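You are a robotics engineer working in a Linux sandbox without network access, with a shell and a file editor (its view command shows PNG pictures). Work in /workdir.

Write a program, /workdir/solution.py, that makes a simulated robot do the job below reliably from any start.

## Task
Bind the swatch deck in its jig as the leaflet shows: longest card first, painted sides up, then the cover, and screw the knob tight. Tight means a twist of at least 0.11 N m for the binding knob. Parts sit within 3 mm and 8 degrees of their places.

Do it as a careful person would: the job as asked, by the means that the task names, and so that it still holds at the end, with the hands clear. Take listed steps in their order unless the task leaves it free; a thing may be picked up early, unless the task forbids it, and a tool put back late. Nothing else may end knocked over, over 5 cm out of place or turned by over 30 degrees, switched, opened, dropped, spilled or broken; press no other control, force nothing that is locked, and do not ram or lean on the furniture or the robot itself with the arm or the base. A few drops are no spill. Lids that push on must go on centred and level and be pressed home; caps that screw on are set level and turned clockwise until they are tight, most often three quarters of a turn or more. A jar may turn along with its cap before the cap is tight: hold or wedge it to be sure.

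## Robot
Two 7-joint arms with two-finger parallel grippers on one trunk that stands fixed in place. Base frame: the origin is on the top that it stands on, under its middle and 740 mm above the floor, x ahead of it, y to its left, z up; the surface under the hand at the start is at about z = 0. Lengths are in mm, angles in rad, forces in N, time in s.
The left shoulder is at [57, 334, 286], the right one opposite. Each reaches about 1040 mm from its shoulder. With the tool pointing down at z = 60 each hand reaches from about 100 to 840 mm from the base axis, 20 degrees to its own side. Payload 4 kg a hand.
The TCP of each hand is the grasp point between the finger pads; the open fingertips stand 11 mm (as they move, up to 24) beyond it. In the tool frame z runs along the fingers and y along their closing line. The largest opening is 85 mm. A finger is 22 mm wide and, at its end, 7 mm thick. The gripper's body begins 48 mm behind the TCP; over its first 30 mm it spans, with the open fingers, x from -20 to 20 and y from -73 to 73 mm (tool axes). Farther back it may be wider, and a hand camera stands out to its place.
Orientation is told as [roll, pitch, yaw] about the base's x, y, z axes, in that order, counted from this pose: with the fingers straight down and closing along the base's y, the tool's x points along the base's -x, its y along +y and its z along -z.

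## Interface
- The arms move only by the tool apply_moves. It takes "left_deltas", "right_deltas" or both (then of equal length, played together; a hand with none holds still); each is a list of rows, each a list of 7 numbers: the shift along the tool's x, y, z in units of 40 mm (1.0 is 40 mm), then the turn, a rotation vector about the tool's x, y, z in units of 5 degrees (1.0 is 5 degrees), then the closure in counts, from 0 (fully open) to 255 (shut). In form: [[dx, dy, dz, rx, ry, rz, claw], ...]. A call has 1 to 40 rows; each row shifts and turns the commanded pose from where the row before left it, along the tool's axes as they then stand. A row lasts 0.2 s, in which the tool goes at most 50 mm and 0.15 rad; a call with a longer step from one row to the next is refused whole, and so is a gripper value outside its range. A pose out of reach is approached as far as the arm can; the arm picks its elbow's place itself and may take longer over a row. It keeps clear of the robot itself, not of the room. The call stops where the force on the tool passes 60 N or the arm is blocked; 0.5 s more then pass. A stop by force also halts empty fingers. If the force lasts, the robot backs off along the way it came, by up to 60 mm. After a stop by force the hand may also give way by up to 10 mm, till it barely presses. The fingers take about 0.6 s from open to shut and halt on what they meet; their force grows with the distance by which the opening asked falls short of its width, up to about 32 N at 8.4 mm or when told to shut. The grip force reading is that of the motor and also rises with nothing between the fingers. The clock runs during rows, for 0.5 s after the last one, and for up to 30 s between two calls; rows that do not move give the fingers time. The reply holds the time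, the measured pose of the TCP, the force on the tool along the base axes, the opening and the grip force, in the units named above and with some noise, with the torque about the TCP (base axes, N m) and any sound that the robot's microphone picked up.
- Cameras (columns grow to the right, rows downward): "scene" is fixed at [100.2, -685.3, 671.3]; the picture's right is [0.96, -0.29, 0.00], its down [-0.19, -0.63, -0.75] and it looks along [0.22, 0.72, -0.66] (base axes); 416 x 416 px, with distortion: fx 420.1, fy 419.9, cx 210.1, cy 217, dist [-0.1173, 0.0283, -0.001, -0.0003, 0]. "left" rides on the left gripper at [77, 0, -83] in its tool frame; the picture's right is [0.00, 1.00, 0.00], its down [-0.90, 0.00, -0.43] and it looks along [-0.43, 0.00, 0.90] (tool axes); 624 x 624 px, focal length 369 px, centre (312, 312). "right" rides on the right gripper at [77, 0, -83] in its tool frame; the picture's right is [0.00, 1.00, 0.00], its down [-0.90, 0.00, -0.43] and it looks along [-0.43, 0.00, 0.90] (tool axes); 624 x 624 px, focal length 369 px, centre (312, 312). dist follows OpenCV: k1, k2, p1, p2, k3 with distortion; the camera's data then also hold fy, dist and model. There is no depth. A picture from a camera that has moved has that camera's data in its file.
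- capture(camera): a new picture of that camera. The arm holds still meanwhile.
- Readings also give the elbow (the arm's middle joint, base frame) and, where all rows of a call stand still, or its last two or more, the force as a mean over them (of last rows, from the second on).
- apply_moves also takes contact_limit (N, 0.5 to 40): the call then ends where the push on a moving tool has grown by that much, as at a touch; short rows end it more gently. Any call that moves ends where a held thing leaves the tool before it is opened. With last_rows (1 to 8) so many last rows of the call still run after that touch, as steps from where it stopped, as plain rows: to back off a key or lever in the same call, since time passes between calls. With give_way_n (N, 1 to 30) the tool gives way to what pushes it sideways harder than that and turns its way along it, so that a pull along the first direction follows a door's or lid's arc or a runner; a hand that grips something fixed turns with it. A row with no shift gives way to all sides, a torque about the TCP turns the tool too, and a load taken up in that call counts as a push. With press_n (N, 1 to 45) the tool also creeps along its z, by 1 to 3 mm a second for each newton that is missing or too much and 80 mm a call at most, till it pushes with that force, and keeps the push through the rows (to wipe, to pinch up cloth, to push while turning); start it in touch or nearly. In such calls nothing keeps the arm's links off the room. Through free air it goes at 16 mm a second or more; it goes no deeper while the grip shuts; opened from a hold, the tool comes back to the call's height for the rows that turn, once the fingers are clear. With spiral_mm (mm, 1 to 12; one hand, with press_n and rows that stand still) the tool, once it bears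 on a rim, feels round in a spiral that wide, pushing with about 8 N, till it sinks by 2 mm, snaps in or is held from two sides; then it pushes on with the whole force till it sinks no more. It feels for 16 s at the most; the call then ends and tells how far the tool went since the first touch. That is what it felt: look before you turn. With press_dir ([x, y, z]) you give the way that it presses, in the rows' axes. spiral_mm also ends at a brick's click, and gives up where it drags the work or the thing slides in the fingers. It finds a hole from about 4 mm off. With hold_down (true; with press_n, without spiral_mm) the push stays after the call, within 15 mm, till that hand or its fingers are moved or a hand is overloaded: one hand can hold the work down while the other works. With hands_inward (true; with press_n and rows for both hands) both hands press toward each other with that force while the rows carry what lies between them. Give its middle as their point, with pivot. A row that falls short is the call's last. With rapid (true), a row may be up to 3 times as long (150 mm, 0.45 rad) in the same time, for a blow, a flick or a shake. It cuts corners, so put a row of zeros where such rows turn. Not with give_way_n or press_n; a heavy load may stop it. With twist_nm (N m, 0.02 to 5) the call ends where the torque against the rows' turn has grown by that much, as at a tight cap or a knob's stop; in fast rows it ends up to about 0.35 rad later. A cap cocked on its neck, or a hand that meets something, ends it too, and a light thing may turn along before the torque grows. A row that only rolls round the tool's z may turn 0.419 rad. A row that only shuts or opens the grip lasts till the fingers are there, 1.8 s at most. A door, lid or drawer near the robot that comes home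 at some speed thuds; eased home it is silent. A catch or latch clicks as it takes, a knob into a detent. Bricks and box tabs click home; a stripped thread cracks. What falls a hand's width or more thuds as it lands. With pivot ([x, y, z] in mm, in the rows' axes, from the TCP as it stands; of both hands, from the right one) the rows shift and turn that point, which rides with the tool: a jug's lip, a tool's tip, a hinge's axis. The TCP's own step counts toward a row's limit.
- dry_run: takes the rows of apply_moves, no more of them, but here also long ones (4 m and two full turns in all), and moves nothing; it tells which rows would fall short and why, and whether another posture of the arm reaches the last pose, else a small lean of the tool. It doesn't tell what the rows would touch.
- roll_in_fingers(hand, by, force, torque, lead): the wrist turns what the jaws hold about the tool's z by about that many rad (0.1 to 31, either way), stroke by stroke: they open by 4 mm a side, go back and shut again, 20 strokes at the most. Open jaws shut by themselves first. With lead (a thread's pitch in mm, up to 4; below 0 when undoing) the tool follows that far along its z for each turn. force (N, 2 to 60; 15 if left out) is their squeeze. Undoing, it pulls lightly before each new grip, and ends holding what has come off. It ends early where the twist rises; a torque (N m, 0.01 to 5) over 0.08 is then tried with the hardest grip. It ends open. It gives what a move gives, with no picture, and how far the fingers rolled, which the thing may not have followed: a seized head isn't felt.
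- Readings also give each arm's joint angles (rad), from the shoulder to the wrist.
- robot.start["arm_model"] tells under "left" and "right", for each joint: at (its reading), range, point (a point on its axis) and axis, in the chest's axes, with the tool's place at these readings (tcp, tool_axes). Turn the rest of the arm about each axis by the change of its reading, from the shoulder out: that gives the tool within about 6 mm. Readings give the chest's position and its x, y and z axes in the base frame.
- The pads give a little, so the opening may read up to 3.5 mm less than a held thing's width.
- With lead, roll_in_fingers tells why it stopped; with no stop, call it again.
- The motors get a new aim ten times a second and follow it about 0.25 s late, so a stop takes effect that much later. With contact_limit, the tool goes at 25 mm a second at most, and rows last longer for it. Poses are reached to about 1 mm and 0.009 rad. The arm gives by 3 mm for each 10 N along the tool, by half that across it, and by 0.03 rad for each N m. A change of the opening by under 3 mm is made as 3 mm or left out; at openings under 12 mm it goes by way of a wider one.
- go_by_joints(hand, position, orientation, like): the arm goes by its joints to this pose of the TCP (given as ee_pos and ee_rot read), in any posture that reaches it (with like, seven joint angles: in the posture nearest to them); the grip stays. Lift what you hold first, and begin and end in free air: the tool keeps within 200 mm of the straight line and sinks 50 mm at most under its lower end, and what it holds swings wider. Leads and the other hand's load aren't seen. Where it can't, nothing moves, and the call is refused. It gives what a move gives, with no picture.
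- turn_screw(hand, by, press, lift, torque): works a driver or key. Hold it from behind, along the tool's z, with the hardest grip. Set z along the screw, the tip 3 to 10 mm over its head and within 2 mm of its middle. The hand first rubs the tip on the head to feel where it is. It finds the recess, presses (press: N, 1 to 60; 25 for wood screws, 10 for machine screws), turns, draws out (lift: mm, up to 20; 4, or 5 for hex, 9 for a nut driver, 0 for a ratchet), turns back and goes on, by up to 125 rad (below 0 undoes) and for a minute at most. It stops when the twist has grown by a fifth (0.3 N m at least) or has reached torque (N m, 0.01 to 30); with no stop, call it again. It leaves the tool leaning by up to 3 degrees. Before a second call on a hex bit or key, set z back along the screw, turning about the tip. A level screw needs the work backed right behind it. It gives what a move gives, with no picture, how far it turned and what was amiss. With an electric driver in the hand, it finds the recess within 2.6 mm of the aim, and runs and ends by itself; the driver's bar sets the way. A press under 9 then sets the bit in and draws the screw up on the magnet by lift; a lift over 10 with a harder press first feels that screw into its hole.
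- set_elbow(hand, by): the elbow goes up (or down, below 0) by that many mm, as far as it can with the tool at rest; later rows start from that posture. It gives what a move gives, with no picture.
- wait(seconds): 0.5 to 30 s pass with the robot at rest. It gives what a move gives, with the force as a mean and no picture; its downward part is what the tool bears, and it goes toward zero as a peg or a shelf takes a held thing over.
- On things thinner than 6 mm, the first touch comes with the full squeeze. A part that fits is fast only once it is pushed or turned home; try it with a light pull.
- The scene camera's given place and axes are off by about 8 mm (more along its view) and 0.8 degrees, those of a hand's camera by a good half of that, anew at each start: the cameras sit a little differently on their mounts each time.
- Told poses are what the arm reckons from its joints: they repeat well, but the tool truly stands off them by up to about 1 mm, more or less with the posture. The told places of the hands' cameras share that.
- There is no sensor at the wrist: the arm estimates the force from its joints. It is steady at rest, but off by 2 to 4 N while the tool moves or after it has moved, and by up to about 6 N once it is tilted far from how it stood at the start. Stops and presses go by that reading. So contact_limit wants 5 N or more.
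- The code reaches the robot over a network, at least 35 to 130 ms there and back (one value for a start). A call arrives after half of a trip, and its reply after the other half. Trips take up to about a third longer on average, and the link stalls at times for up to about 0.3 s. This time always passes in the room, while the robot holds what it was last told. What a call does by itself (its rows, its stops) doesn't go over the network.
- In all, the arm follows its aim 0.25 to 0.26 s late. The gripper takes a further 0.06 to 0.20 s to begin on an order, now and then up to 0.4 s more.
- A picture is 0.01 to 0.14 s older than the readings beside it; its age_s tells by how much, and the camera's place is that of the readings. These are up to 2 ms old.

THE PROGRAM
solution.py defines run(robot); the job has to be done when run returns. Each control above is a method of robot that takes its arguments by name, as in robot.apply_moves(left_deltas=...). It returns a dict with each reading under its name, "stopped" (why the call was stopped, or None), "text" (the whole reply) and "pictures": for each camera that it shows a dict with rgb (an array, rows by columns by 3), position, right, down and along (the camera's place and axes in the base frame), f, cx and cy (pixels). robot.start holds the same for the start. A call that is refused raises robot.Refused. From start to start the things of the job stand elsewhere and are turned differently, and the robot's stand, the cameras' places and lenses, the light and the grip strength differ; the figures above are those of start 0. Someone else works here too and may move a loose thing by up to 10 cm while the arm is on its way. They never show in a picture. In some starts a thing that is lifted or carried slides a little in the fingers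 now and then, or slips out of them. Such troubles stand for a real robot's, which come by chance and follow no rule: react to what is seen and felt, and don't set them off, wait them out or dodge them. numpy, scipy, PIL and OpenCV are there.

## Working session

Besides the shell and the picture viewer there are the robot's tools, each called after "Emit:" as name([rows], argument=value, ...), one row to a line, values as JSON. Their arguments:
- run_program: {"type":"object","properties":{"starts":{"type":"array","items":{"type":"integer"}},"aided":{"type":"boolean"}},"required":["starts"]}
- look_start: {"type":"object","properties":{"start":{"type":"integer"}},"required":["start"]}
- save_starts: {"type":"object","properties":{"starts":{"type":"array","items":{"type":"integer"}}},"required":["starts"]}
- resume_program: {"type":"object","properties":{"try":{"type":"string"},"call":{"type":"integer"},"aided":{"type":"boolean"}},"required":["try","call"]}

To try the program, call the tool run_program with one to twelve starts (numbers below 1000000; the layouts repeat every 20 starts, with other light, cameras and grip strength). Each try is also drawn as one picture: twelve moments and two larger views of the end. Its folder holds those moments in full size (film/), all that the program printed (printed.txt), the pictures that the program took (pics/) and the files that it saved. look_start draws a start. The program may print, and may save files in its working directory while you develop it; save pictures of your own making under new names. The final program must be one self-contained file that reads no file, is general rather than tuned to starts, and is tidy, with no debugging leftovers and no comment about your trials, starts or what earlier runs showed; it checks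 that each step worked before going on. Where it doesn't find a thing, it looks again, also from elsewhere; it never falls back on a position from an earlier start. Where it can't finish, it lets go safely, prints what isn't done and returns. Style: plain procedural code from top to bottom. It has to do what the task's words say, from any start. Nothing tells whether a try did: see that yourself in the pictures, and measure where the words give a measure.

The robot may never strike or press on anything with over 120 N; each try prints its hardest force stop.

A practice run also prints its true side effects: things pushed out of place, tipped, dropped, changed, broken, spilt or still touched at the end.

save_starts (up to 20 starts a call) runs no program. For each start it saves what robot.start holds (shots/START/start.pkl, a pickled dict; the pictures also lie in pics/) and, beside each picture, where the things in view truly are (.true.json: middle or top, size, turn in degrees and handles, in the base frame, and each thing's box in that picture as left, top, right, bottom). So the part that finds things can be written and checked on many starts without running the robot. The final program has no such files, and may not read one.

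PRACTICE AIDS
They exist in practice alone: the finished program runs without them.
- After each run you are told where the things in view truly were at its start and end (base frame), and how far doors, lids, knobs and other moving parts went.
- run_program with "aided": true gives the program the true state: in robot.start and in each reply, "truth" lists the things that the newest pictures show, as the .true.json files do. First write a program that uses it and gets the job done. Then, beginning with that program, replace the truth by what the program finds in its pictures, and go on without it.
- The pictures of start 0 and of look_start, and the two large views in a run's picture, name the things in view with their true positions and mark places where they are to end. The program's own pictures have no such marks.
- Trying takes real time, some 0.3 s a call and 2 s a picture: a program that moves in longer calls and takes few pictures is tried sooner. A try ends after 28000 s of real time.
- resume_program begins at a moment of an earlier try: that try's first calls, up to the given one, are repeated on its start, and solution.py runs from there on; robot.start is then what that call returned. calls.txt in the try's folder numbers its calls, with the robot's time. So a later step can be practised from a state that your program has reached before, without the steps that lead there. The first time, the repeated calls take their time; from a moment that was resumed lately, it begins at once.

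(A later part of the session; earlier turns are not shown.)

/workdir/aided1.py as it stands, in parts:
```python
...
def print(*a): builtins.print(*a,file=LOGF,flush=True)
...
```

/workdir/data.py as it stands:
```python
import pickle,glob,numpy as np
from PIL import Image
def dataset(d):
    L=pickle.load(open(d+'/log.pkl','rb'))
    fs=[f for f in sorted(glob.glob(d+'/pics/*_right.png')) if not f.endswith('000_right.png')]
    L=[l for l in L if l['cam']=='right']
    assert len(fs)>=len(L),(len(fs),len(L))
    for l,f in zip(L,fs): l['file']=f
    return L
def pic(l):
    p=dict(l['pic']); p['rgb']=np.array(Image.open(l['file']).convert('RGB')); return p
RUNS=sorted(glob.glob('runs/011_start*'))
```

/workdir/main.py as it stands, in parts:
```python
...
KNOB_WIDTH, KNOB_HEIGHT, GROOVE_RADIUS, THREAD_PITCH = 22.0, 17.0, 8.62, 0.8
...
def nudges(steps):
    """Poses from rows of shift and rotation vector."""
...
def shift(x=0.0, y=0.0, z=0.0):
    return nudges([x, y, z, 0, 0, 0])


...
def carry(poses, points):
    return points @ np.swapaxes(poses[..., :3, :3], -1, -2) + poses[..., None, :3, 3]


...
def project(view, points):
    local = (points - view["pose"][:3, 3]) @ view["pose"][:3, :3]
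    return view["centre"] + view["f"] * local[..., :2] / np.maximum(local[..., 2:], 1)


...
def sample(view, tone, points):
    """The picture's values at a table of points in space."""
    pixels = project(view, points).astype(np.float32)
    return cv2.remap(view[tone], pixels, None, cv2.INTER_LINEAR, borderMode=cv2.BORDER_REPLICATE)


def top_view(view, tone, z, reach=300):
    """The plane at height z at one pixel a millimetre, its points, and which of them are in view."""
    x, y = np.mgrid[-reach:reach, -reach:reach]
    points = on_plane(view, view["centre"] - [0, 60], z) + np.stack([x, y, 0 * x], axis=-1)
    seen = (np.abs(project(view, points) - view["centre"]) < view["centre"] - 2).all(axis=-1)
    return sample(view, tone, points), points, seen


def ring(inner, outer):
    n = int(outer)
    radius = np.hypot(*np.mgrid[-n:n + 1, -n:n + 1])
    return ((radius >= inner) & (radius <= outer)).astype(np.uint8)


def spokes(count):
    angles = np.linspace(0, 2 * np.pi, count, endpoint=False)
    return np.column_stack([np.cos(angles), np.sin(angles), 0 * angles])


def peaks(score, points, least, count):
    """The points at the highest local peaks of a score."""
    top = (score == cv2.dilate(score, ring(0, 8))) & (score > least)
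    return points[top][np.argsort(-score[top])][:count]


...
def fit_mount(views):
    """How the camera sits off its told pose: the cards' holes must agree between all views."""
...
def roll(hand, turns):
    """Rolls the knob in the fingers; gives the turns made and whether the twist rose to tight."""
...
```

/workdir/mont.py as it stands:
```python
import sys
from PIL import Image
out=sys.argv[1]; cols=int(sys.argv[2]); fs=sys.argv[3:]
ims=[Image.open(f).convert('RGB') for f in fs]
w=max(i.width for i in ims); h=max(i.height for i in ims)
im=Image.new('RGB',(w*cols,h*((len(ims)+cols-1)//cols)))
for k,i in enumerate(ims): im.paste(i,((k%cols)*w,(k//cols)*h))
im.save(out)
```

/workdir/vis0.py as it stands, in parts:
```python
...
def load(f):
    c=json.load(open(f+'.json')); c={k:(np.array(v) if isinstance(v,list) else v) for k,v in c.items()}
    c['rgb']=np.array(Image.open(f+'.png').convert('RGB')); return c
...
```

Emit:
run_program(starts=[30,31,32])

```text
start 30: the program ran to its end; ended at 634 s after 426 calls; force stops 0; side effects: none; picture: runs/023_start30/film.png
truly, at the start (base frame, mm): umber swatch card middle [354.0, 27.0, 15.0], turned -90.0 degrees; sienna swatch card middle [254.0, -207.0, 15.0], turned -90.0 degrees; sap swatch card middle [362.0, -339.0, 15.0], turned -90.0 degrees; leaf swatch card middle [366.0, 159.0, 15.0], turned -90.0 degrees; viridian swatch card middle [370.0, -141.0, 15.0], turned -90.0 degrees; cerulean swatch card middle [374.0, -273.0, 15.0], turned -90.0 degrees; ultramarine swatch card middle [234.0, 93.0, 15.0], turned -90.0 degrees; violet swatch card middle [382.0, 93.0, 15.0], turned -90.0 degrees; rose swatch card middle [226.0, -273.0, 15.0], turned -90.0 degrees; alizarin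 swatch card middle [222.0, -141.0, 15.0], turned -90.0 degrees; burnt orange swatch card middle [218.0, 159.0, 15.0], turned -90.0 degrees; gold swatch card middle [214.0, -339.0, 15.0], turned -90.0 degrees; lemon swatch card middle [402.0, -207.0, 15.0], turned -90.0 degrees; deck cover middle [207.0, 27.0, 16.0], turned -90.0 degrees; binding knob middle [436.0, -98.0, 15.0], turned 3.0 degrees; blue t-shirt middle [283.0, 325.0, 24.0], its own corners (two of the hem, then the upper outer ends) [[291.0, 295.0, 1.0], [303.0, 317.0, 1.0], [260.0, 374.0, 1.0], [364.0, 309.0, 7.0]], the middle of its top edge [223.0, 324.0, 10.0], 23% lying open
truly, at the end (base frame, mm): umber swatch card middle [302.0, -58.0, 23.0], turned -90.0 degrees; sienna swatch card middle [306.0, -58.0, 25.0], turned -90.0 degrees; sap swatch card middle [310.0, -58.0, 27.0], turned -90.0 degrees; leaf swatch card middle [314.0, -58.0, 29.0], turned -90.0 degrees; viridian swatch card middle [318.0, -57.0, 31.0], turned -90.0 degrees; cerulean swatch card middle [322.0, -57.0, 33.0], turned -90.0 degrees; ultramarine swatch card middle [326.0, -57.0, 35.0], turned -90.0 degrees; violet swatch card middle [329.0, -57.0, 37.0], turned -90.0 degrees; rose swatch card middle [334.0, -57.0, 39.0], turned -91.0 degrees; alizarin swatch card middle [338.0, -57.0, 41.0], turned -91.0 degrees; burnt orange swatch card middle [342.0, -57.0, 43.0], turned -90.0 degrees; gold swatch card middle [345.0, -57.0, 45.0], turned -90.0 degrees; lemon swatch card middle [350.0, -57.0, 47.0], turned -90.0 degrees; deck cover middle [355.0, -57.0, 49.0], turned -90.0 degrees; binding knob middle [375.0, -57.0, 59.0], turned -66.0 degrees; blue t-shirt middle [283.0, 325.0, 24.0], its own corners (two of the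 hem, then the upper outer ends) [[291.0, 295.0, 1.0], [303.0, 317.0, 1.0], [260.0, 374.0, 1.0], [364.0, 309.0, 7.0]], the middle of its top edge [223.0, 324.0, 10.0], 23% lying open
Not done: the knob was not found

start 31: the program ran to its end; ended at 602 s after 389 calls; force stops 0; side effects: none; picture: runs/023_start31/film.png
truly, at the start (base frame, mm): umber swatch card middle [354.0, -23.0, 15.0], turned -90.0 degrees; sienna swatch card middle [254.0, -257.0, 15.0], turned -90.0 degrees; sap swatch card middle [362.0, -389.0, 15.0], turned -90.0 degrees; leaf swatch card middle [366.0, 109.0, 15.0], turned -90.0 degrees; viridian swatch card middle [370.0, -191.0, 15.0], turned -90.0 degrees; cerulean swatch card middle [374.0, -323.0, 15.0], turned -90.0 degrees; ultramarine swatch card middle [234.0, 43.0, 15.0], turned -90.0 degrees; violet swatch card middle [382.0, 43.0, 15.0], turned -90.0 degrees; rose swatch card middle [226.0, -323.0, 15.0], turned -90.0 degrees; alizarin swatch card middle [222.0, -191.0, 15.0], turned -90.0 degrees; burnt orange swatch card middle [218.0, 109.0, 15.0], turned -90.0 degrees; gold swatch card middle [214.0, -389.0, 15.0], turned -90.0 degrees; lemon swatch card middle [402.0, -257.0, 15.0], turned -90.0 degrees; deck cover middle [207.0, -23.0, 16.0], turned -90.0 degrees; binding knob middle [429.0, -107.0, 15.0], turned 90.0 degrees; swatch leaflet middle [570.0, -130.0, 133.0], turned -90.0 degrees
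truly, at the end (base frame, mm): umber swatch card middle [302.0, -108.0, 23.0], turned -89.0 degrees; sienna swatch card middle [307.0, -108.0, 25.0], turned -89.0 degrees; sap swatch card middle [311.0, -108.0, 27.0], turned -89.0 degrees; leaf swatch card middle [315.0, -108.0, 29.0], turned -89.0 degrees; viridian swatch card middle [319.0, -108.0, 31.0], turned -89.0 degrees; cerulean swatch card middle [323.0, -108.0, 33.0], turned -89.0 degrees; ultramarine swatch card middle [327.0, -108.0, 35.0], turned -89.0 degrees; violet swatch card middle [331.0, -108.0, 37.0], turned -89.0 degrees; rose swatch card middle [335.0, -108.0, 39.0], turned -89.0 degrees; alizarin swatch card middle [339.0, -108.0, 41.0], turned -89.0 degrees; burnt orange swatch card middle [343.0, -108.0, 43.0], turned -89.0 degrees; gold swatch card middle [347.0, -108.0, 45.0], turned -89.0 degrees; lemon swatch card middle [351.0, -107.0, 47.0], turned -89.0 degrees; deck cover middle [356.0, -107.0, 49.0], turned -90.0 degrees; binding knob middle [375.0, -108.0, 59.0], turned -43.0 degrees; deck back middle [298.0, -108.0, 37.0], turned -90.0 degrees
The deck is bound and the knob is tight.

start 32: the program ran to its end; ended at 421 s after 388 calls; force stops 0; side effects: none; picture: runs/023_start32/film.png
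truly, at the start (base frame, mm): umber swatch card middle [404.0, -23.0, 15.0], turned -90.0 degrees; sienna swatch card middle [304.0, -257.0, 15.0], turned -90.0 degrees; sap swatch card middle [412.0, -389.0, 15.0], turned -90.0 degrees; leaf swatch card middle [416.0, 109.0, 15.0], turned -90.0 degrees; viridian swatch card middle [420.0, -191.0, 15.0], turned -90.0 degrees; cerulean swatch card middle [424.0, -323.0, 15.0], turned -90.0 degrees; ultramarine swatch card middle [284.0, 43.0, 15.0], turned -90.0 degrees; violet swatch card middle [432.0, 43.0, 15.0], turned -90.0 degrees; rose swatch card middle [276.0, -323.0, 15.0], turned -90.0 degrees; alizarin swatch card middle [272.0, -191.0, 15.0], turned -90.0 degrees; burnt orange swatch card middle [268.0, 109.0, 15.0], turned -90.0 degrees; gold swatch card middle [264.0, -389.0, 15.0], turned -90.0 degrees; lemon swatch card middle [452.0, -257.0, 15.0], turned -90.0 degrees; deck cover middle [257.0, -23.0, 16.0], turned -90.0 degrees; binding knob middle [468.0, -102.0, 15.0], turned 100.0 degrees; swatch leaflet middle [623.0, -155.0, 133.0], turned -89.0 degrees
truly, at the end (base frame, mm): umber swatch card middle [352.0, -106.0, 23.0], turned -90.0 degrees; sienna swatch card middle [356.0, -107.0, 25.0], turned -90.0 degrees; sap swatch card middle [360.0, -106.0, 27.0], turned -90.0 degrees; leaf swatch card middle [364.0, -106.0, 29.0], turned -90.0 degrees; viridian swatch card middle [367.0, -106.0, 31.0], turned -91.0 degrees; cerulean swatch card middle [372.0, -106.0, 32.0], turned -91.0 degrees; ultramarine swatch card middle [376.0, -106.0, 34.0], turned -91.0 degrees; violet swatch card middle [380.0, -106.0, 36.0], turned -91.0 degrees; rose swatch card middle [384.0, -106.0,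 38.0], turned -90.0 degrees; alizarin swatch card middle [387.0, -106.0, 40.0], turned -91.0 degrees; burnt orange swatch card middle [392.0, -106.0, 42.0], turned -90.0 degrees; gold swatch card middle [396.0, -106.0, 44.0], turned -90.0 degrees; lemon swatch card middle [400.0, -107.0, 46.0], turned -90.0 degrees; deck cover middle [405.0, -106.0, 49.0], turned -90.0 degrees; binding knob middle [468.0, -102.0, 15.0], turned 100.0 degrees; blue t-shirt middle [333.0, 275.0, 24.0], its own corners (two of the hem, then the upper outer ends) [[341.0, 245.0, 1.0], [353.0, 267.0, 1.0], [310.0, 324.0, 1.0], [414.0, 259.0, 7.0]], the middle of its top edge [273.0, 274.0, 10.0], 23% lying open
Not done: the knob was not found
```

```bash
cd /workdir && ls runs/023_start30/pics | grep png | tail -12; ls runs/023_start32/pics | grep png | tail -9; python3 mont.py m.png 3 $(ls runs/023_start30/pics/*_right.png | tail -11 | head -4) $(ls runs/023_start32/pics/*_right.png | tail -7 | head -2)
```

```text
414_right.png
424_right.png
427_right.png
436_right.png
450_right.png
453_right.png
456_right.png
460_right.png
463_right.png
466_right.png
469_right.png
472_right.png
401_right.png
404_right.png
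407_right.png
411_right.png
414_right.png
417_right.png
420_right.png
423_right.png
426_right.png
```

View /workdir/m.png

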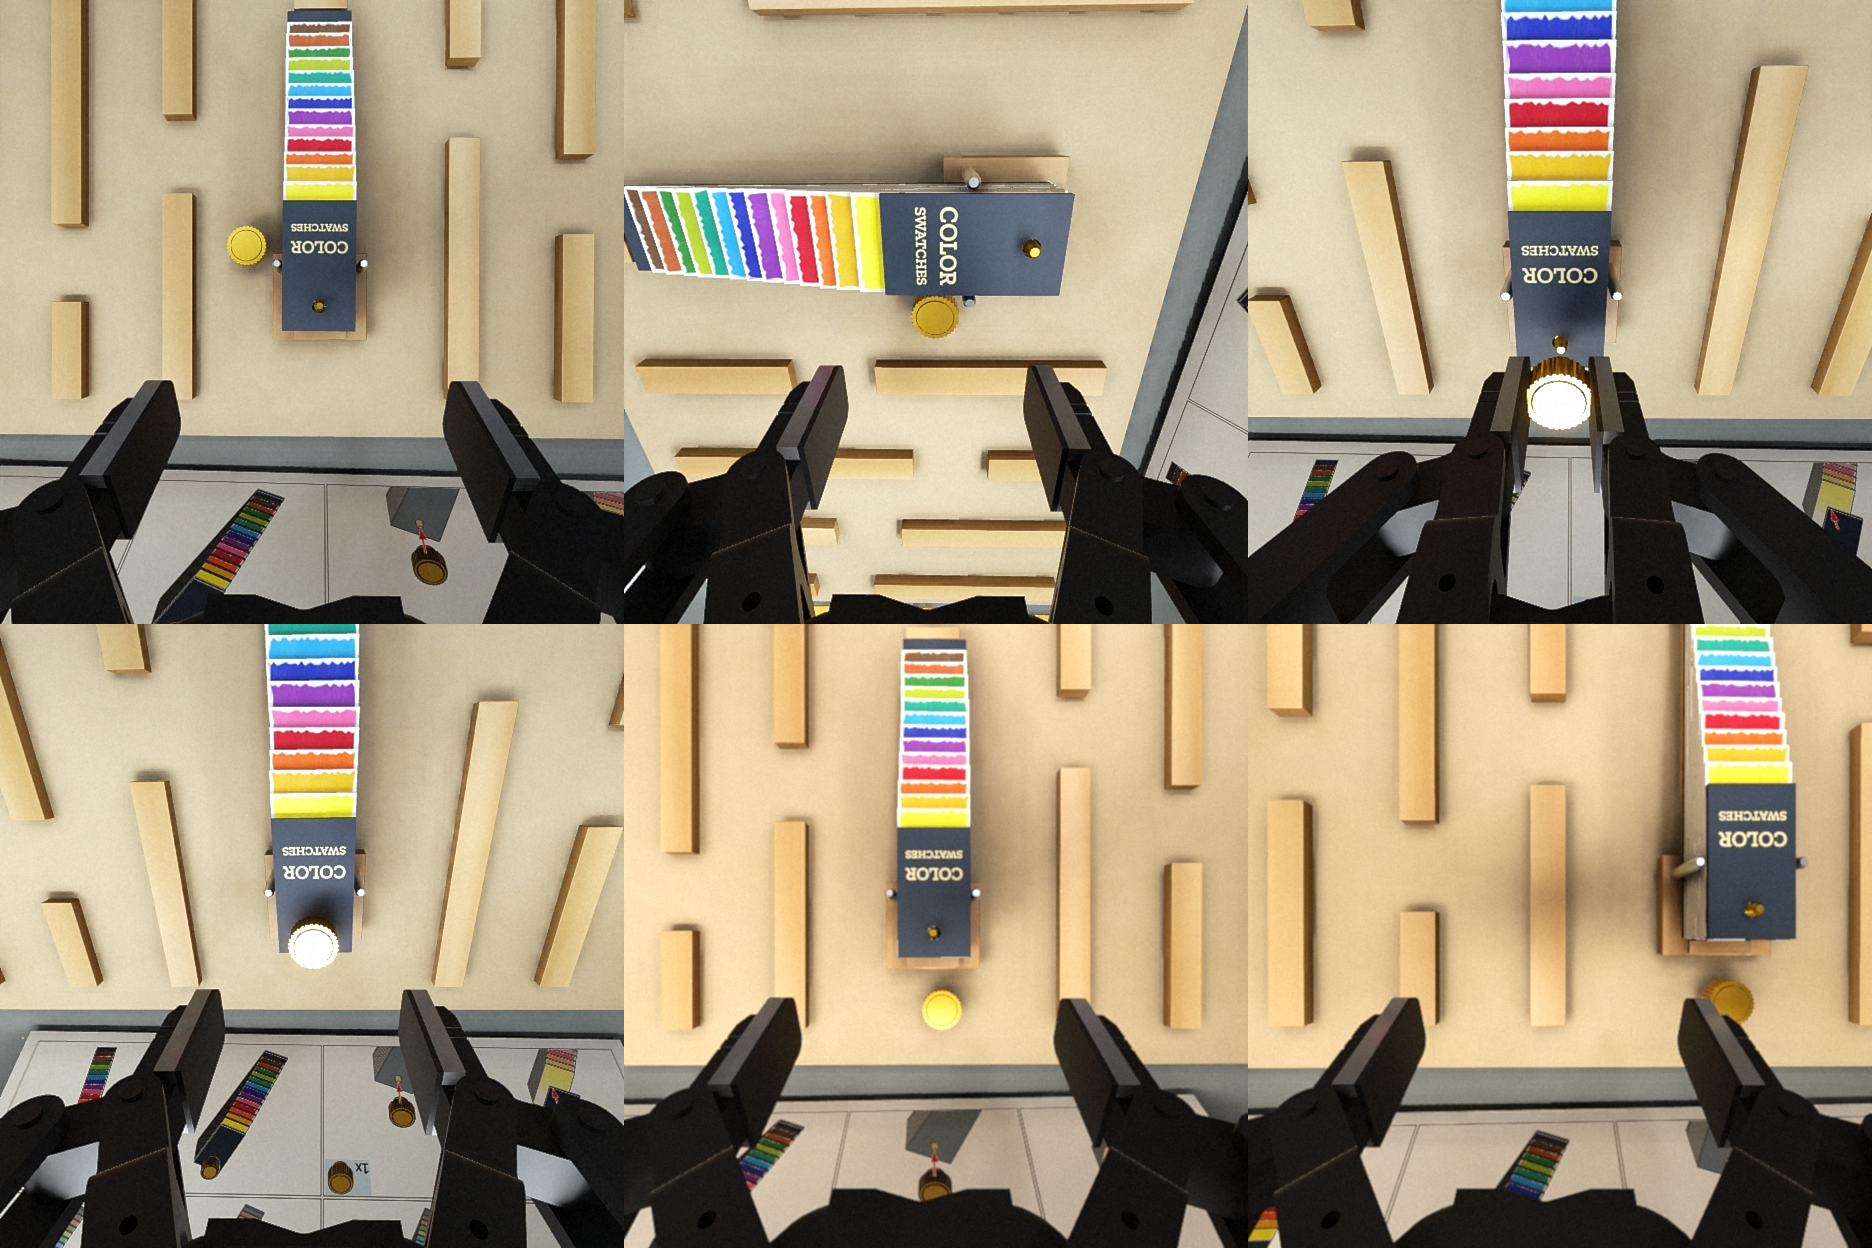

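```bash
cd /workdir && cat > t8.py <<'E'
import numpy as np,cv2
from PIL import Image
fs=[('runs/023_start30/pics/450_right.png',313,322),('runs/023_start30/pics/436_right.png',313,400),('runs/023_start32/pics/407_right.png',317,385),('runs/023_start32/pics/411_right.png',480,378)]
rows=[]
for f,x,y in fs:
    a=np.array(Image.open(f).convert('RGB'))[y-40:y+40,x-40:x+40]
    r=[a]+[np.repeat(a[...,c:c+1],3,2) for c in range(3)]
    rows.append(np.hstack([cv2.resize(i,None,fx=3.5,fy=3.5,interpolation=cv2.INTER_CUBIC) for i in r]))
Image.fromarray(np.vstack(rows)).save('m.png')
E
python3 t8.py; ls runs | tr '\n' ' '; cat runs/023_start30/pics/450_right.json | head -c 600
```

```text
002_start1 003_start2 004_start2 005_start3 006_start1 007_start1 007_start14 007_start2 007_start3 008_start14 009_start14 010_start14 011_start0 011_start10 011_start11 011_start12 011_start4 011_start5 011_start6 011_start7 011_start8 011_start9 012_start11 013_start0 014_start1 014_start13 015_start15 015_start16 015_start17 016_start16 016_start18 016_start19 016_start20 016_start21 016_start22 016_start23 016_start24 017_start18 018_start25 018_start26 018_start27 018_start28 018_start29 019_start29 020_start29 021_start29 022_start26 023_start30 023_start31 023_start32 {"position": [300.7, -57.7, 212.4], "right": [0.0028, 1.0, -0.0017], "down": [0.9028, -0.0018, 0.43], "along": [0.43, -0.0027, -0.9028], "f": 368.6, "cx": 312.0, "cy": 312.0, "age_s": 0.016}
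```

View /workdir/m.png

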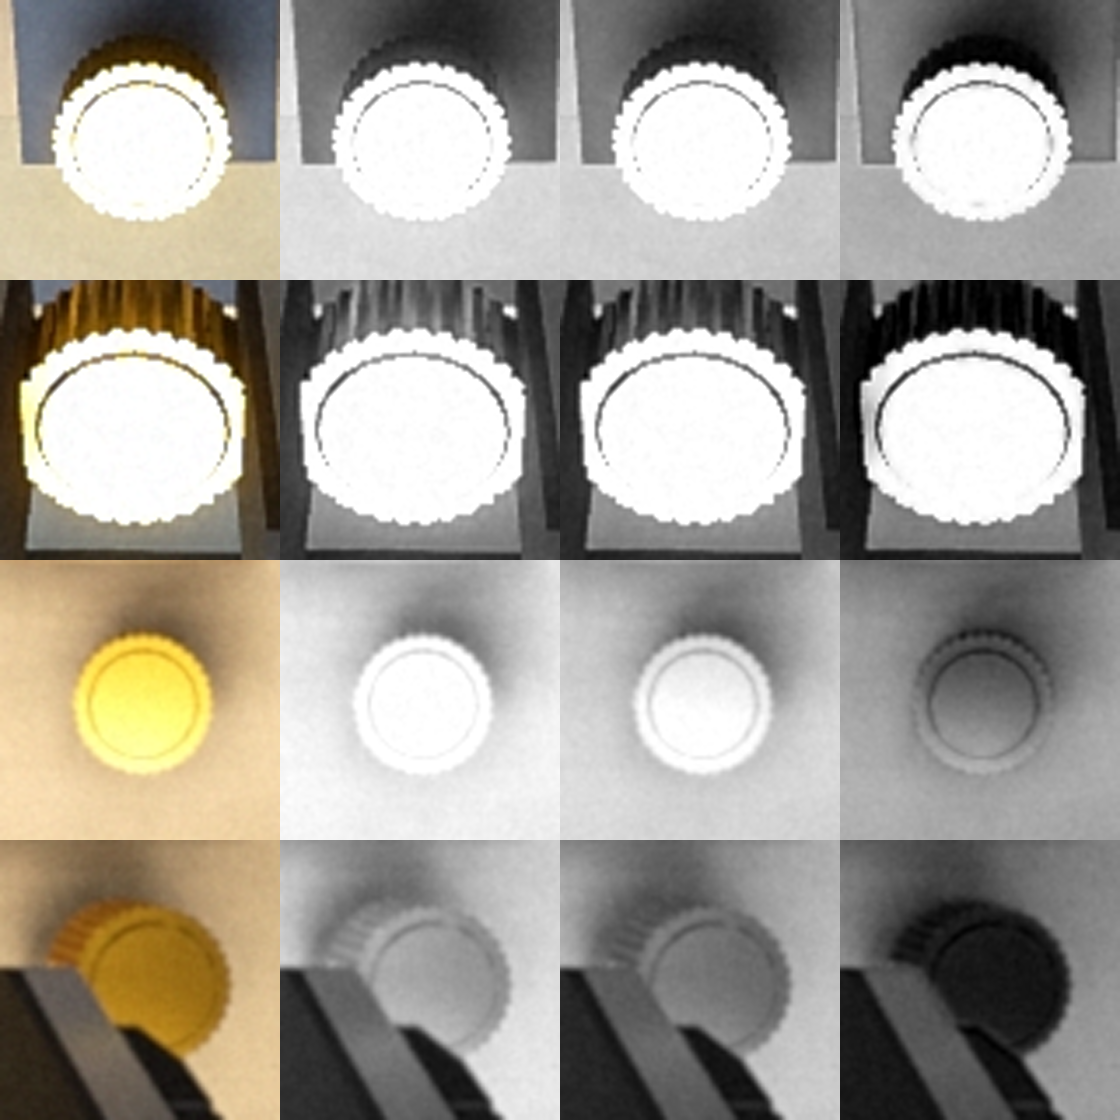

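```bash
cd /workdir && cat > knobset.py <<'E'
"""dataset of knob pictures: (name, picture, mount, nominal z, truth centre or None)"""
import glob,json,pickle,re,numpy as np
from PIL import Image
import main as M
from data import dataset,pic
M.note=lambda *a:None
out=[]
def frompng(f):
    p=json.load(open(f[:-4]+'.json')); p['rgb']=np.array(Image.open(f).convert('RGB')); return p
for r in sorted(glob.glob('runs/01[3-6]_start*')):
    L=dataset(r)
    for i,l in enumerate(L):
        if l['tag']=='knob':
            t=l['truth'].get('binding knob')
            out.append((r[5:]+':%d'%i,l['file'],l['mount'],np.array(t['centre'],float)))
for r,kn in (('runs/023_start30',None),('runs/023_start31',None),('runs/023_start32',None)):
    fs=sorted(glob.glob(r+'/pics/*_right.png'))[1:]
    mount=M.fit_mount([M.make_view(frompng(f),np.eye(4)) for f in fs[1:6]])
    n={'0':11,'1':4,'2':7}[r[-1]]
    for k,f in enumerate(fs[-n:]):
        c={'0':[[337,-95,14.5]]*2+[[375,-57,78.5]]+[[375,-57,58.5]]*8,'1':[[429,-107,14.5]]*2+[[375,-107,78.5],[375,-107,58.5]],'2':[[468,-102,14.5]]*7}[r[-1]][k]
        out.append((r[5:]+':%d'%k,f,mount,np.array(c,float)))
pickle.dump(out,open('knobset.pkl','wb')); print(len(out))
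E
python3 knobset.py
cat > knobvis.py <<'E'
from main import *
import main as M
RIM_RADIUS=10.7
def make_view(picture, mount):
    v=M.make_view(picture,mount); rgb=v['rgb']
    v['lines']=(1 - (rgb + 30) / (cv2.morphologyEx(rgb, cv2.MORPH_CLOSE, ring(0, 3)) + 30)).max(axis=2)
    return v

def find_discs(view, z):
    """Likely places of the knob's top near this height: plain discs of its size."""
    flat, points, seen = top_view(view, "rgb", z)
    steps = []
    for way in spokes(24)[:, :2]:
        inner, rim, outer = (np.roll(flat, np.round(r * way).astype(int), axis=(0, 1)) for r in (5, 9.5, 12.5))
        steps.append(np.abs(outer - rim).sum(axis=2) - np.abs(rim - inner).sum(axis=2))
    return peaks(np.tanh(np.sort(steps, axis=0)[2:12] / 40).mean(axis=0) * seen, points, 0.2, 30)

def fit_knob_top(view, pose, spread):
    ways = spokes(60)
    def misfit(step):
        now = pose @ nudges(step[:6])
        circles = carry(now, ways * np.array([GROOVE_RADIUS, RIM_RADIUS + step[6]])[:, None, None])
        return np.sum((project(view, circles) - pixels) * across, axis=-1)
    step = np.zeros(7); spread=np.append(spread,0.1)
    for reach in (1.8, 1.1, 0.8):
        radii = np.array([[GROOVE_RADIUS], [RIM_RADIUS + step[6]]]) + np.linspace(-reach, reach, 41)
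        probes = carry(pose @ nudges(step[:6]), ways[:, None] * radii[:, None, :, None])
        groove = ndimage.gaussian_filter1d(sample(view, "lines", probes[0]), 2, axis=1)
        rim = np.abs(ndimage.gaussian_filter1d(sample(view, "rgb", probes[1]), 2, axis=1, order=1, mode="nearest")).sum(axis=2) * 20 / reach
        signs = np.array([groove / 0.05, rim / 25])
        pixels = project(view, np.take_along_axis(probes, signs.argmax(axis=2)[..., None, None], axis=2)[:, :, 0])
        found = signs.max(axis=2) > 1
        across = project(view, probes[:, :, -1]) - project(view, probes[:, :, 0])
        across /= np.linalg.norm(across, axis=-1, keepdims=True)
        w=np.array([[1],[0.4]])
        step = least_squares(lambda s: np.concatenate([(misfit(s)*w)[found], 0.5*s/spread]), step, x_scale=spread, loss="cauchy", f_scale=0.4).x
    return pose @ nudges(step[:6]), np.mean((np.abs(misfit(step)*w) < 0.5)&found,axis=1), step[6]
E
cat > t9.py <<'E'
from knobvis import *
import json,pickle,sys,time
from PIL import Image
def frompng(f):
    p=json.load(open(f[:-4]+'.json')); p['rgb']=np.array(Image.open(f).convert('RGB')); return p
for name,f,mount,c in pickle.load(open('knobset.pkl','rb')):
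    v=make_view(frompng(f),mount); top=c+[0,0,8.5]
    px=project(v,top)
    t0=time.time(); sp=find_discs(v,top[2]); t1=time.time()-t0
    s=f"{name[2:]:15s} z{top[2]:3.0f} px{px.round().astype(int)} n{len(sp)}"; got=0; worst=(0,0,0)
    for i,spot in enumerate(sp):
        play=0.1 if top[2]>80 else 0.002
        pose,share,dr=fit_knob_top(v,shift(*spot),np.array([3,3,3,play,play,.01]))
        marks = sample(v, "lines", carry(pose, spokes(16)[:, None] * np.linspace(1, 6.5, 4)[:, None])).mean()
        if np.linalg.norm(pose[:2,3]-top[:2])<6 and not got: s+=f" #{i} {(pose[:3,3]-top).round(1)} {share} dr{dr:.2f} m{marks:.3f}"; got=1
        elif share.sum()>sum(worst[:2]): worst=(*share.round(2),round(float(marks),3))
    print(s+('' if got else ' NONE')+(' | false %.2f %.2f m%.3f'%worst if worst[1] else ''))
print(t1)
E
python3 t9.py
```

```text
80
3_start0:65     z 24 px[369 295] n9 #0 [ 0.6  0.3 -1. ] [1. 1.] dr0.04 m0.009 | false 0.40 0.88 m0.097
3_start0:66     z 24 px[394 479] n9 #8 [-1.8 -0.1  1.1] [0.35 0.67] dr0.23 m0.020 | false 0.17 0.83 m0.015
3_start0:67     z 24 px[375 322] n11 #0 [ 0.5  0.5 -1.2] [1. 1.] dr0.02 m0.012 | false 0.30 0.80 m0.105
3_start0:68     z 24 px[394 476] n8 NONE | false 0.48 0.58 m0.021
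3_start0:69     z 24 px[371 299] n10 #1 [ 0.3  0.5 -1.6] [1. 1.] dr0.03 m0.007 | false 0.38 0.83 m0.096
3_start0:70     z 24 px[395 477] n8 NONE | false 0.18 0.93 m0.011
3_start0:71     z 24 px[389 484] n11 NONE | false 0.17 0.80 m0.014
3_start0:72     z 24 px[390 495] n10 NONE | false 0.28 0.40 m0.018
3_start0:73     z 24 px[373 322] n10 #0 [ 0.4  0.2 -1.1] [1. 1.] dr0.04 m0.010 | false 0.28 0.83 m0.060
3_start0:74     z 24 px[393 476] n8 NONE | false 0.20 0.93 m0.016
3_start0:75     z 24 px[391 484] n9 NONE | false 0.18 0.80 m0.013
3_start0:76     z 24 px[355 476] n9 #5 [ 1.7  0.4 -2.1] [0.43 0.8 ] dr0.24 m0.005 | false 0.25 0.60 m0.021
3_start0:77     z 24 px[354 484] n11 #1 [-2.   0.1  0.9] [0.48 0.83] dr0.08 m0.005 | false 0.20 0.82 m0.012
3_start0:78     z 24 px[354 494] n10 #0 [ 0.6  0.4 -0.9] [0.52 0.98] dr0.14 m0.007 | false 0.15 0.57 m0.031
4_start1:64     z 24 px[378 337] n8 #1 [ 0.7 -0.2 -0.1] [0.98 1.  ] dr-1.66 m0.012 | false 0.48 0.90 m0.070
4_start1:65     z 24 px[308 133] n6 #0 [ 1.1 -0.2 -0.6] [1. 1.] dr0.08 m0.011 | false 0.42 0.87 m0.243
4_start1:66     z 88 px[303 430] n2 #0 [ 0.1 -0.7 -0.8] [0.72 0.73] dr0.04 m0.002 | false 0.15 0.38 m0.005
4_start13:64    z 24 px[308 415] n5 #0 [ 0.9 -0.7 -0. ] [0.98 1.  ] dr0.26 m0.006 | false 0.30 0.70 m0.044
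4_start13:65    z 24 px[305 128] n11 #0 [ 1.3 -0.5 -0.2] [1.   0.98] dr0.11 m0.016 | false 0.48 0.55 m0.093
4_start13:66    z 86 px[322 389] n4 #0 [ 0.8 -1.   0.4] [0.75 0.77] dr0.10 m0.007 | false 0.18 0.40 m0.026
5_start15:72    z 24 px[335 382] n8 #0 [-1.1 -0.9 -0.3] [1. 1.] dr0.08 m0.007 | false 0.40 0.73 m0.206
5_start15:73    z 24 px[321 334] n9 #0 [-0.8 -0.6 -0.8] [0.83 1.  ] dr0.26 m0.002 | false 0.45 0.90 m0.063
5_start15:74    z 86 px[327 427] n1 #0 [-1.4 -1.3 -0.4] [0.82 0.72] dr0.10 m0.003
5_start15:75    z 68 px[321 345] n6 #0 [-1.4 -0.6 -0.6] [0.83 0.98] dr0.30 m0.003 | false 0.43 0.80 m0.156
5_start17:66    z 24 px[331 392] n4 #0 [-0.6  0.1 -0.5] [0.98 1.  ] dr0.18 m0.002 | false 0.13 0.67 m0.011
5_start17:67    z 24 px[311 308] n5 #0 [-0.4  0.  -0.5] [0.7 1. ] dr0.34 m0.005 | false 0.97 1.00 m0.022
5_start17:68    z 86 px[309 389] n5 #0 [-0.7  0.3  0. ] [0.73 0.77] dr0.23 m0.005 | false 0.17 0.35 m0.067
5_start17:69    z 68 px[309 318] n4 #0 [-0.6 -0.2 -0.2] [0.75 1.  ] dr0.36 m0.005 | false 0.28 0.72 m0.031
6_start16:64    z 24 px[307 406] n8 #0 [-1.2 -0.4 -0.6] [1. 1.] dr0.25 m0.001 | false 0.45 0.80 m0.180
6_start16:65    z 24 px[314 341] n5 #0 [-1.1 -0.1 -0.7] [0.83 1.  ] dr0.28 m0.001 | false 0.90 0.95 m0.011
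6_start16:66    z 86 px[315 447] n6 #0 [-1.5  0.  -0.2] [0.72 0.68] dr0.10 m0.002 | false 0.20 0.40 m0.032
6_start16:67    z 68 px[315 350] n6 #0 [-1.   0.1 -0.1] [0.75 1.  ] dr0.29 m0.001 | false 0.30 0.47 m0.006
6_start19:64    z 24 px[263 382] n9 #0 [-1.3  0.7  0.7] [1. 1.] dr0.03 m0.008 | false 0.30 0.77 m0.101
6_start19:65    z 24 px[316 322] n11 #0 [-0.8  0.5 -0.6] [0.9 1. ] dr0.29 m0.007 | false 0.92 1.00 m0.024
6_start19:66    z 86 px[317 408] n2 #0 [-1.2  0.7 -0.6] [0.77 0.83] dr0.14 m0.006 | false 0.17 0.42 m0.042
6_start19:67    z 68 px[319 331] n9 #0 [-0.8  0.3 -0.5] [0.83 1.  ] dr0.35 m0.006 | false 0.33 0.98 m0.053
6_start20:68    z 24 px[372 422] n4 #0 [ 0.  -0.4  0.2] [0.98 1.  ] dr0.22 m0.004 | false 0.23 0.50 m0.075
6_start20:69    z 24 px[324 320] n8 #0 [ 0.1 -0.4 -0.2] [0.8 1. ] dr0.28 m0.004 | false 0.75 0.85 m0.078
6_start20:70    z 86 px[328 402] n3 #0 [-0.2 -0.6 -0.6] [0.72 0.78] dr0.11 m0.005 | false 0.23 0.42 m0.043
6_start20:71    z 68 px[328 331] n8 #0 [-0.2 -0.8 -0.2] [0.7 1. ] dr0.30 m0.004 | false 0.38 0.80 m0.035
6_start21:64    z 24 px[383 344] n11 #0 [-0.1 -0.2  0.6] [1. 1.] dr0.01 m0.025 | false 0.38 0.93 m0.107
6_start21:65    z 24 px[310 311] n5 #0 [ 0.3 -0.1  0.1] [0.83 0.97] dr0.11 m0.032 | false 0.45 0.95 m0.058
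6_start21:66    z 86 px[308 390] n3 #0 [ 0.2 -0.6  0.8] [0.8  0.82] dr0.12 m0.008 | false 0.30 0.38 m0.017
6_start21:67    z 68 px[313 323] n3 #0 [-0.1 -0.7 -0.8] [0.8 1. ] dr0.34 m0.009 | false 0.23 0.60 m0.096
6_start22:67    z 24 px[305 399] n8 #0 [0.9 1.3 0.2] [1. 1.] dr0.21 m0.006 | false 0.33 0.77 m0.134
6_start22:68    z 24 px[305 306] n7 #0 [ 0.6  1.1 -0.2] [0.73 1.  ] dr0.31 m0.003 | false 0.45 0.87 m0.025
6_start22:69    z 24 px[306 399] n8 #0 [0.5 1.  0.7] [1. 1.] dr0.08 m0.004 | false 0.32 0.87 m0.148
6_start22:70    z 24 px[306 307] n6 #0 [ 0.5  1.1 -0.3] [0.83 1.  ] dr0.30 m0.005 | false 0.37 0.82 m0.086
6_start22:71    z 86 px[306 387] n3 #0 [ 1.   0.7 -0.4] [0.72 0.77] dr0.13 m0.004 | false 0.33 0.32 m0.065
6_start22:72    z 68 px[300 316] n6 #0 [0.5 1.  0. ] [0.85 1.  ] dr0.32 m0.008 | false 0.25 0.52 m0.019
6_start23:64    z 24 px[276 412] n7 #0 [ 0.1 -1.   0.3] [1. 1.] dr0.22 m0.004 | false 0.32 0.90 m0.083
6_start23:65    z 24 px[308 316] n8 #0 [ 0.5 -0.9 -0.4] [0.82 1.  ] dr0.31 m0.004 | false 0.67 0.65 m0.064
6_start23:66    z 88 px[300 405] n2 #0 [ 0.5 -0.6  0. ] [0.73 0.63] dr0.10 m0.004 | false 0.12 0.33 m0.016
6_start23:67    z 68 px[307 329] n6 #0 [ 0.5 -1.1 -0.9] [0.72 1.  ] dr0.37 m0.004 | false 0.20 0.75 m0.021
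6_start24:66    z 24 px[325 379] n9 #0 [0.8 0.2 0.2] [1. 1.] dr-1.78 m0.009 | false 0.38 0.88 m0.079
6_start24:67    z 24 px[324 310] n12 #0 [ 1.2 -0.  -1.2] [0.88 1.  ] dr0.27 m0.003 | false 0.93 0.95 m0.026
6_start24:68    z 88 px[332 394] n6 #0 [ 1.3 -0.5 -0.5] [0.82 0.78] dr0.09 m0.003 | false 0.22 0.42 m0.029
6_start24:69    z 68 px[327 322] n6 #0 [ 0.9 -0.1  0.1] [0.9 1. ] dr0.22 m0.003 | false 0.30 0.73 m0.053
3_start30:0     z 23 px[252 235] n9 NONE | false 0.98 1.00 m0.012
3_start30:1     z 23 px[298 311] n5 NONE | false 0.98 0.97 m0.023
3_start30:2     z 87 px[313 398] n1 #0 [ 2.8 -0.9 -0.8] [0.67 0.7 ] dr0.11 m0.005
3_start30:3     z 67 px[315 322] n9 #0 [ 0.5 -0.8  0.3] [0.72 1.  ] dr0.34 m0.003 | false 0.32 0.87 m0.211
3_start30:4     z 67 px[321 302] n5 #0 [ 0.7 -1.   0.5] [0.98 0.97] dr0.26 m0.020 | false 0.25 0.70 m0.077
3_start30:5     z 67 px[543 274] n4 #0 [ 1.  -2.   1.8] [0.62 0.8 ] dr0.06 m0.028 | false 0.25 0.42 m0.150
3_start30:6     z 67 px[102 272] n5 #0 [ 0.7 -0.7  0.4] [0.98 0.95] dr0.14 m0.023 | false 0.27 0.45 m0.029
3_start30:7     z 67 px[457 506] n7 #5 [ 0.4 -1.1  0.5] [0.85 0.77] dr0.20 m0.005 | false 0.28 0.58 m0.047
3_start30:8     z 67 px[187 503] n9 #0 [ 0.6 -0.9  0.4] [0.7  0.98] dr0.33 m0.004 | false 0.20 0.62 m0.049
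3_start30:9     z 67 px[826 415] n4 NONE | false 0.25 0.43 m0.023
3_start30:10    z 67 px[-121  413] n2 NONE | false 0.25 0.33 m0.011
3_start31:0     z 23 px[313 404] n8 #0 [ 0.8 -0.1 -0.6] [0.98 1.  ] dr0.27 m0.005 | false 0.27 0.87 m0.158
3_start31:1     z 23 px[320 313] n8 #0 [ 0.7 -0.1 -0.4] [0.83 1.  ] dr0.31 m0.006 | false 0.68 0.95 m0.028
3_start31:2     z 87 px[324 396] n3 #0 [ 0.9 -0.7  0.3] [0.68 0.8 ] dr0.23 m0.003 | false 0.25 0.38 m0.039
3_start31:3     z 67 px[322 323] n8 #0 [ 1.  -0.4  0.1] [0.78 1.  ] dr0.27 m0.004 | false 0.18 0.65 m0.037
3_start32:0     z 23 px[317 385] n7 #0 [ 0.3  0.4 -0.3] [0.88 1.  ] dr0.30 m0.003 | false 0.22 0.93 m0.118
3_start32:1     z 23 px[484 379] n5 NONE | false 0.23 0.48 m0.008
3_start32:2     z 23 px[149 379] n5 NONE | false 0.15 0.60 m0.013
3_start32:3     z 23 px[423 547] n7 #0 [ 1.   0.5 -2.5] [0.47 1.  ] dr0.50 m0.004 | false 0.17 0.80 m0.045
3_start32:4     z 23 px[209 547] n6 #0 [ 0.7 -0.1 -1.6] [0.38 1.  ] dr0.56 m0.004 | false 0.20 0.78 m0.049
3_start32:5     z 23 px[707 475] n2 NONE | false 0.17 0.62 m0.074
3_start32:6     z 23 px[-43 476] n3 NONE | false 0.28 0.45 m0.045
0.49016427993774414
```

```bash
cd /workdir
python3 - <<'E'
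import pickle,numpy as np
np.set_printoptions(precision=1,suppress=True,linewidth=200)
D=pickle.load(open('/workdir/drops.pkl','rb'))
for r,l,line in D:
    n=int(l['tag'].split()[0]) if l['tag']!='cover' else 64
    t=[t for t in l['truth'].values() if 'size' in t and t['size'][1]==n][0]
    print(r[-7:],l['tag'],l['file'][-14:],np.array(l['pic']['position']),t['centre'],t.get('yaw'),t.get('tilt'))
print(t, line)
E
cat snip.py
```

```text
start25 154 mm card /094_right.png [ 378.4 -161.7  262.2] [387.0, -204.0, 16.0] -90.0 1
start25 130 mm card /159_right.png [ 386.7 -127.9  262.8] [396.0, -163.0, 12.0] -91.0 15
start25 82 mm card /277_right.png [377.2 -89.6 262. ] [355.0, -147.0, 18.0] -91.0 15
start26 162 mm card /071_right.png [ 304.2 -109.1  248.5] [291.0, -152.0, 7.0] -90.0 0
start26 138 mm card /110_right.png [ 350.8 -166.3  247.5] [369.0, -190.0, 15.0] -90.0 0
start26 114 mm card /181_right.png [ 327.4 -109.   248. ] [345.0, -65.0, 13.0] -90.0 21
start26 90 mm card /245_right.png [322.2 -78.5 248.1] [328.0, -53.0, 12.0] -89.0 17
start26 cover /307_right.png [323.8 -92.1 248.4] [286.0, -59.0, 16.0] -94.0 16
start27 162 mm card /068_right.png [ 317.5 -126.8  268.4] [304.0, -158.0, 15.0] -90.0 0
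start27 138 mm card /135_right.png [369.6 -13.9 267.2] [380.0, -28.0, 46.0] -91.0 14
start27 114 mm card /230_right.png [426.1 136.6 267. ] [432.0, 142.0, 15.0] -90.0 0
start27 90 mm card /322_right.png [393.5 -13.7 267.6] [369.0, 53.0, 19.0] -89.0 35
start27 cover /414_right.png [257.9  71.  267.8] [256.0, 76.0, 16.0] -90.0 0
start28 162 mm card /069_right.png [308.2 -59.3 260. ] [287.0, -113.0, 13.0] -90.0 21
start28 114 mm card /195_right.png [331.7 -59.3 259.3] [334.0, -48.0, 47.0] -86.0 14
start28 90 mm card /290_right.png [255.6  94.7 260.6] [232.0, 133.0, 11.0] -90.0 13
start28 cover /380_right.png [239.    7.9 260.1] [206.0, 26.0, 16.0] -91.0 0
start29 170 mm card /042_right.png [326.1 -31.4 262.6] [344.0, 10.0, 13.0] -90.0 18
start29 146 mm card /108_right.png [345.9  49.3 262. ] [339.0, 45.0, 12.0] -90.0 17
start29 122 mm card /173_right.png [332.8 -58.8 261.8] [321.0, -49.0, 45.0] -88.0 13
start29 98 mm card /268_right.png [ 256.5 -122.1  262.2] [223.0, -141.0, 15.0] -88.0 0
start29 74 mm card /330_right.png [ 381.1 -208.6  262.1] [402.0, -207.0, 15.0] -90.0 0
{'name': 'lemon swatch card', 'centre': [402.0, -207.0, 15.0], 'size': [36.0, 74.0, 2.0], 'yaw': -90.0, 'tilt': 0, 'foot_top_z': [14.0, 16.0]} DROP [  26.71 -150.1    79.77] TRUE [402.0, -207.0, 15.0] yaw -90.0 tilt 0 z [14.0, 16.0]

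look(hand)
t=[t for t in DEV["truth"].values() if "size" in t and t["size"][1]==part["length"]][0]
c=np.array(t["centre"])
start=shift(c[0],c[1],6+22.2)@FINGERS_DOWN
hand["claw"]=claw_for(41)
travel(hand,shift(z=20)@start)
lower(hand,shift(z=-3)@start,step=2)
print(fmt(hand["aim"]),hand["reading"]["right_wrist_force"],hand["reading"]["right_gripper_width"])
set_fingers(hand,0)
print(hand["reading"]["right_ee_pos"],hand["reading"]["right_wrist_force"],hand["reading"]["right_gripper_width"],hand["reading"]["right_grasp_force"])
rise(hand); look(hand)
print(truth(part),hand["reading"]["right_gripper_width"])
move(hand,shift(y=100)@hand["aim"],hand["aim"]); look(hand)
print(truth(part),hand["reading"]["right_gripper_width"])
```

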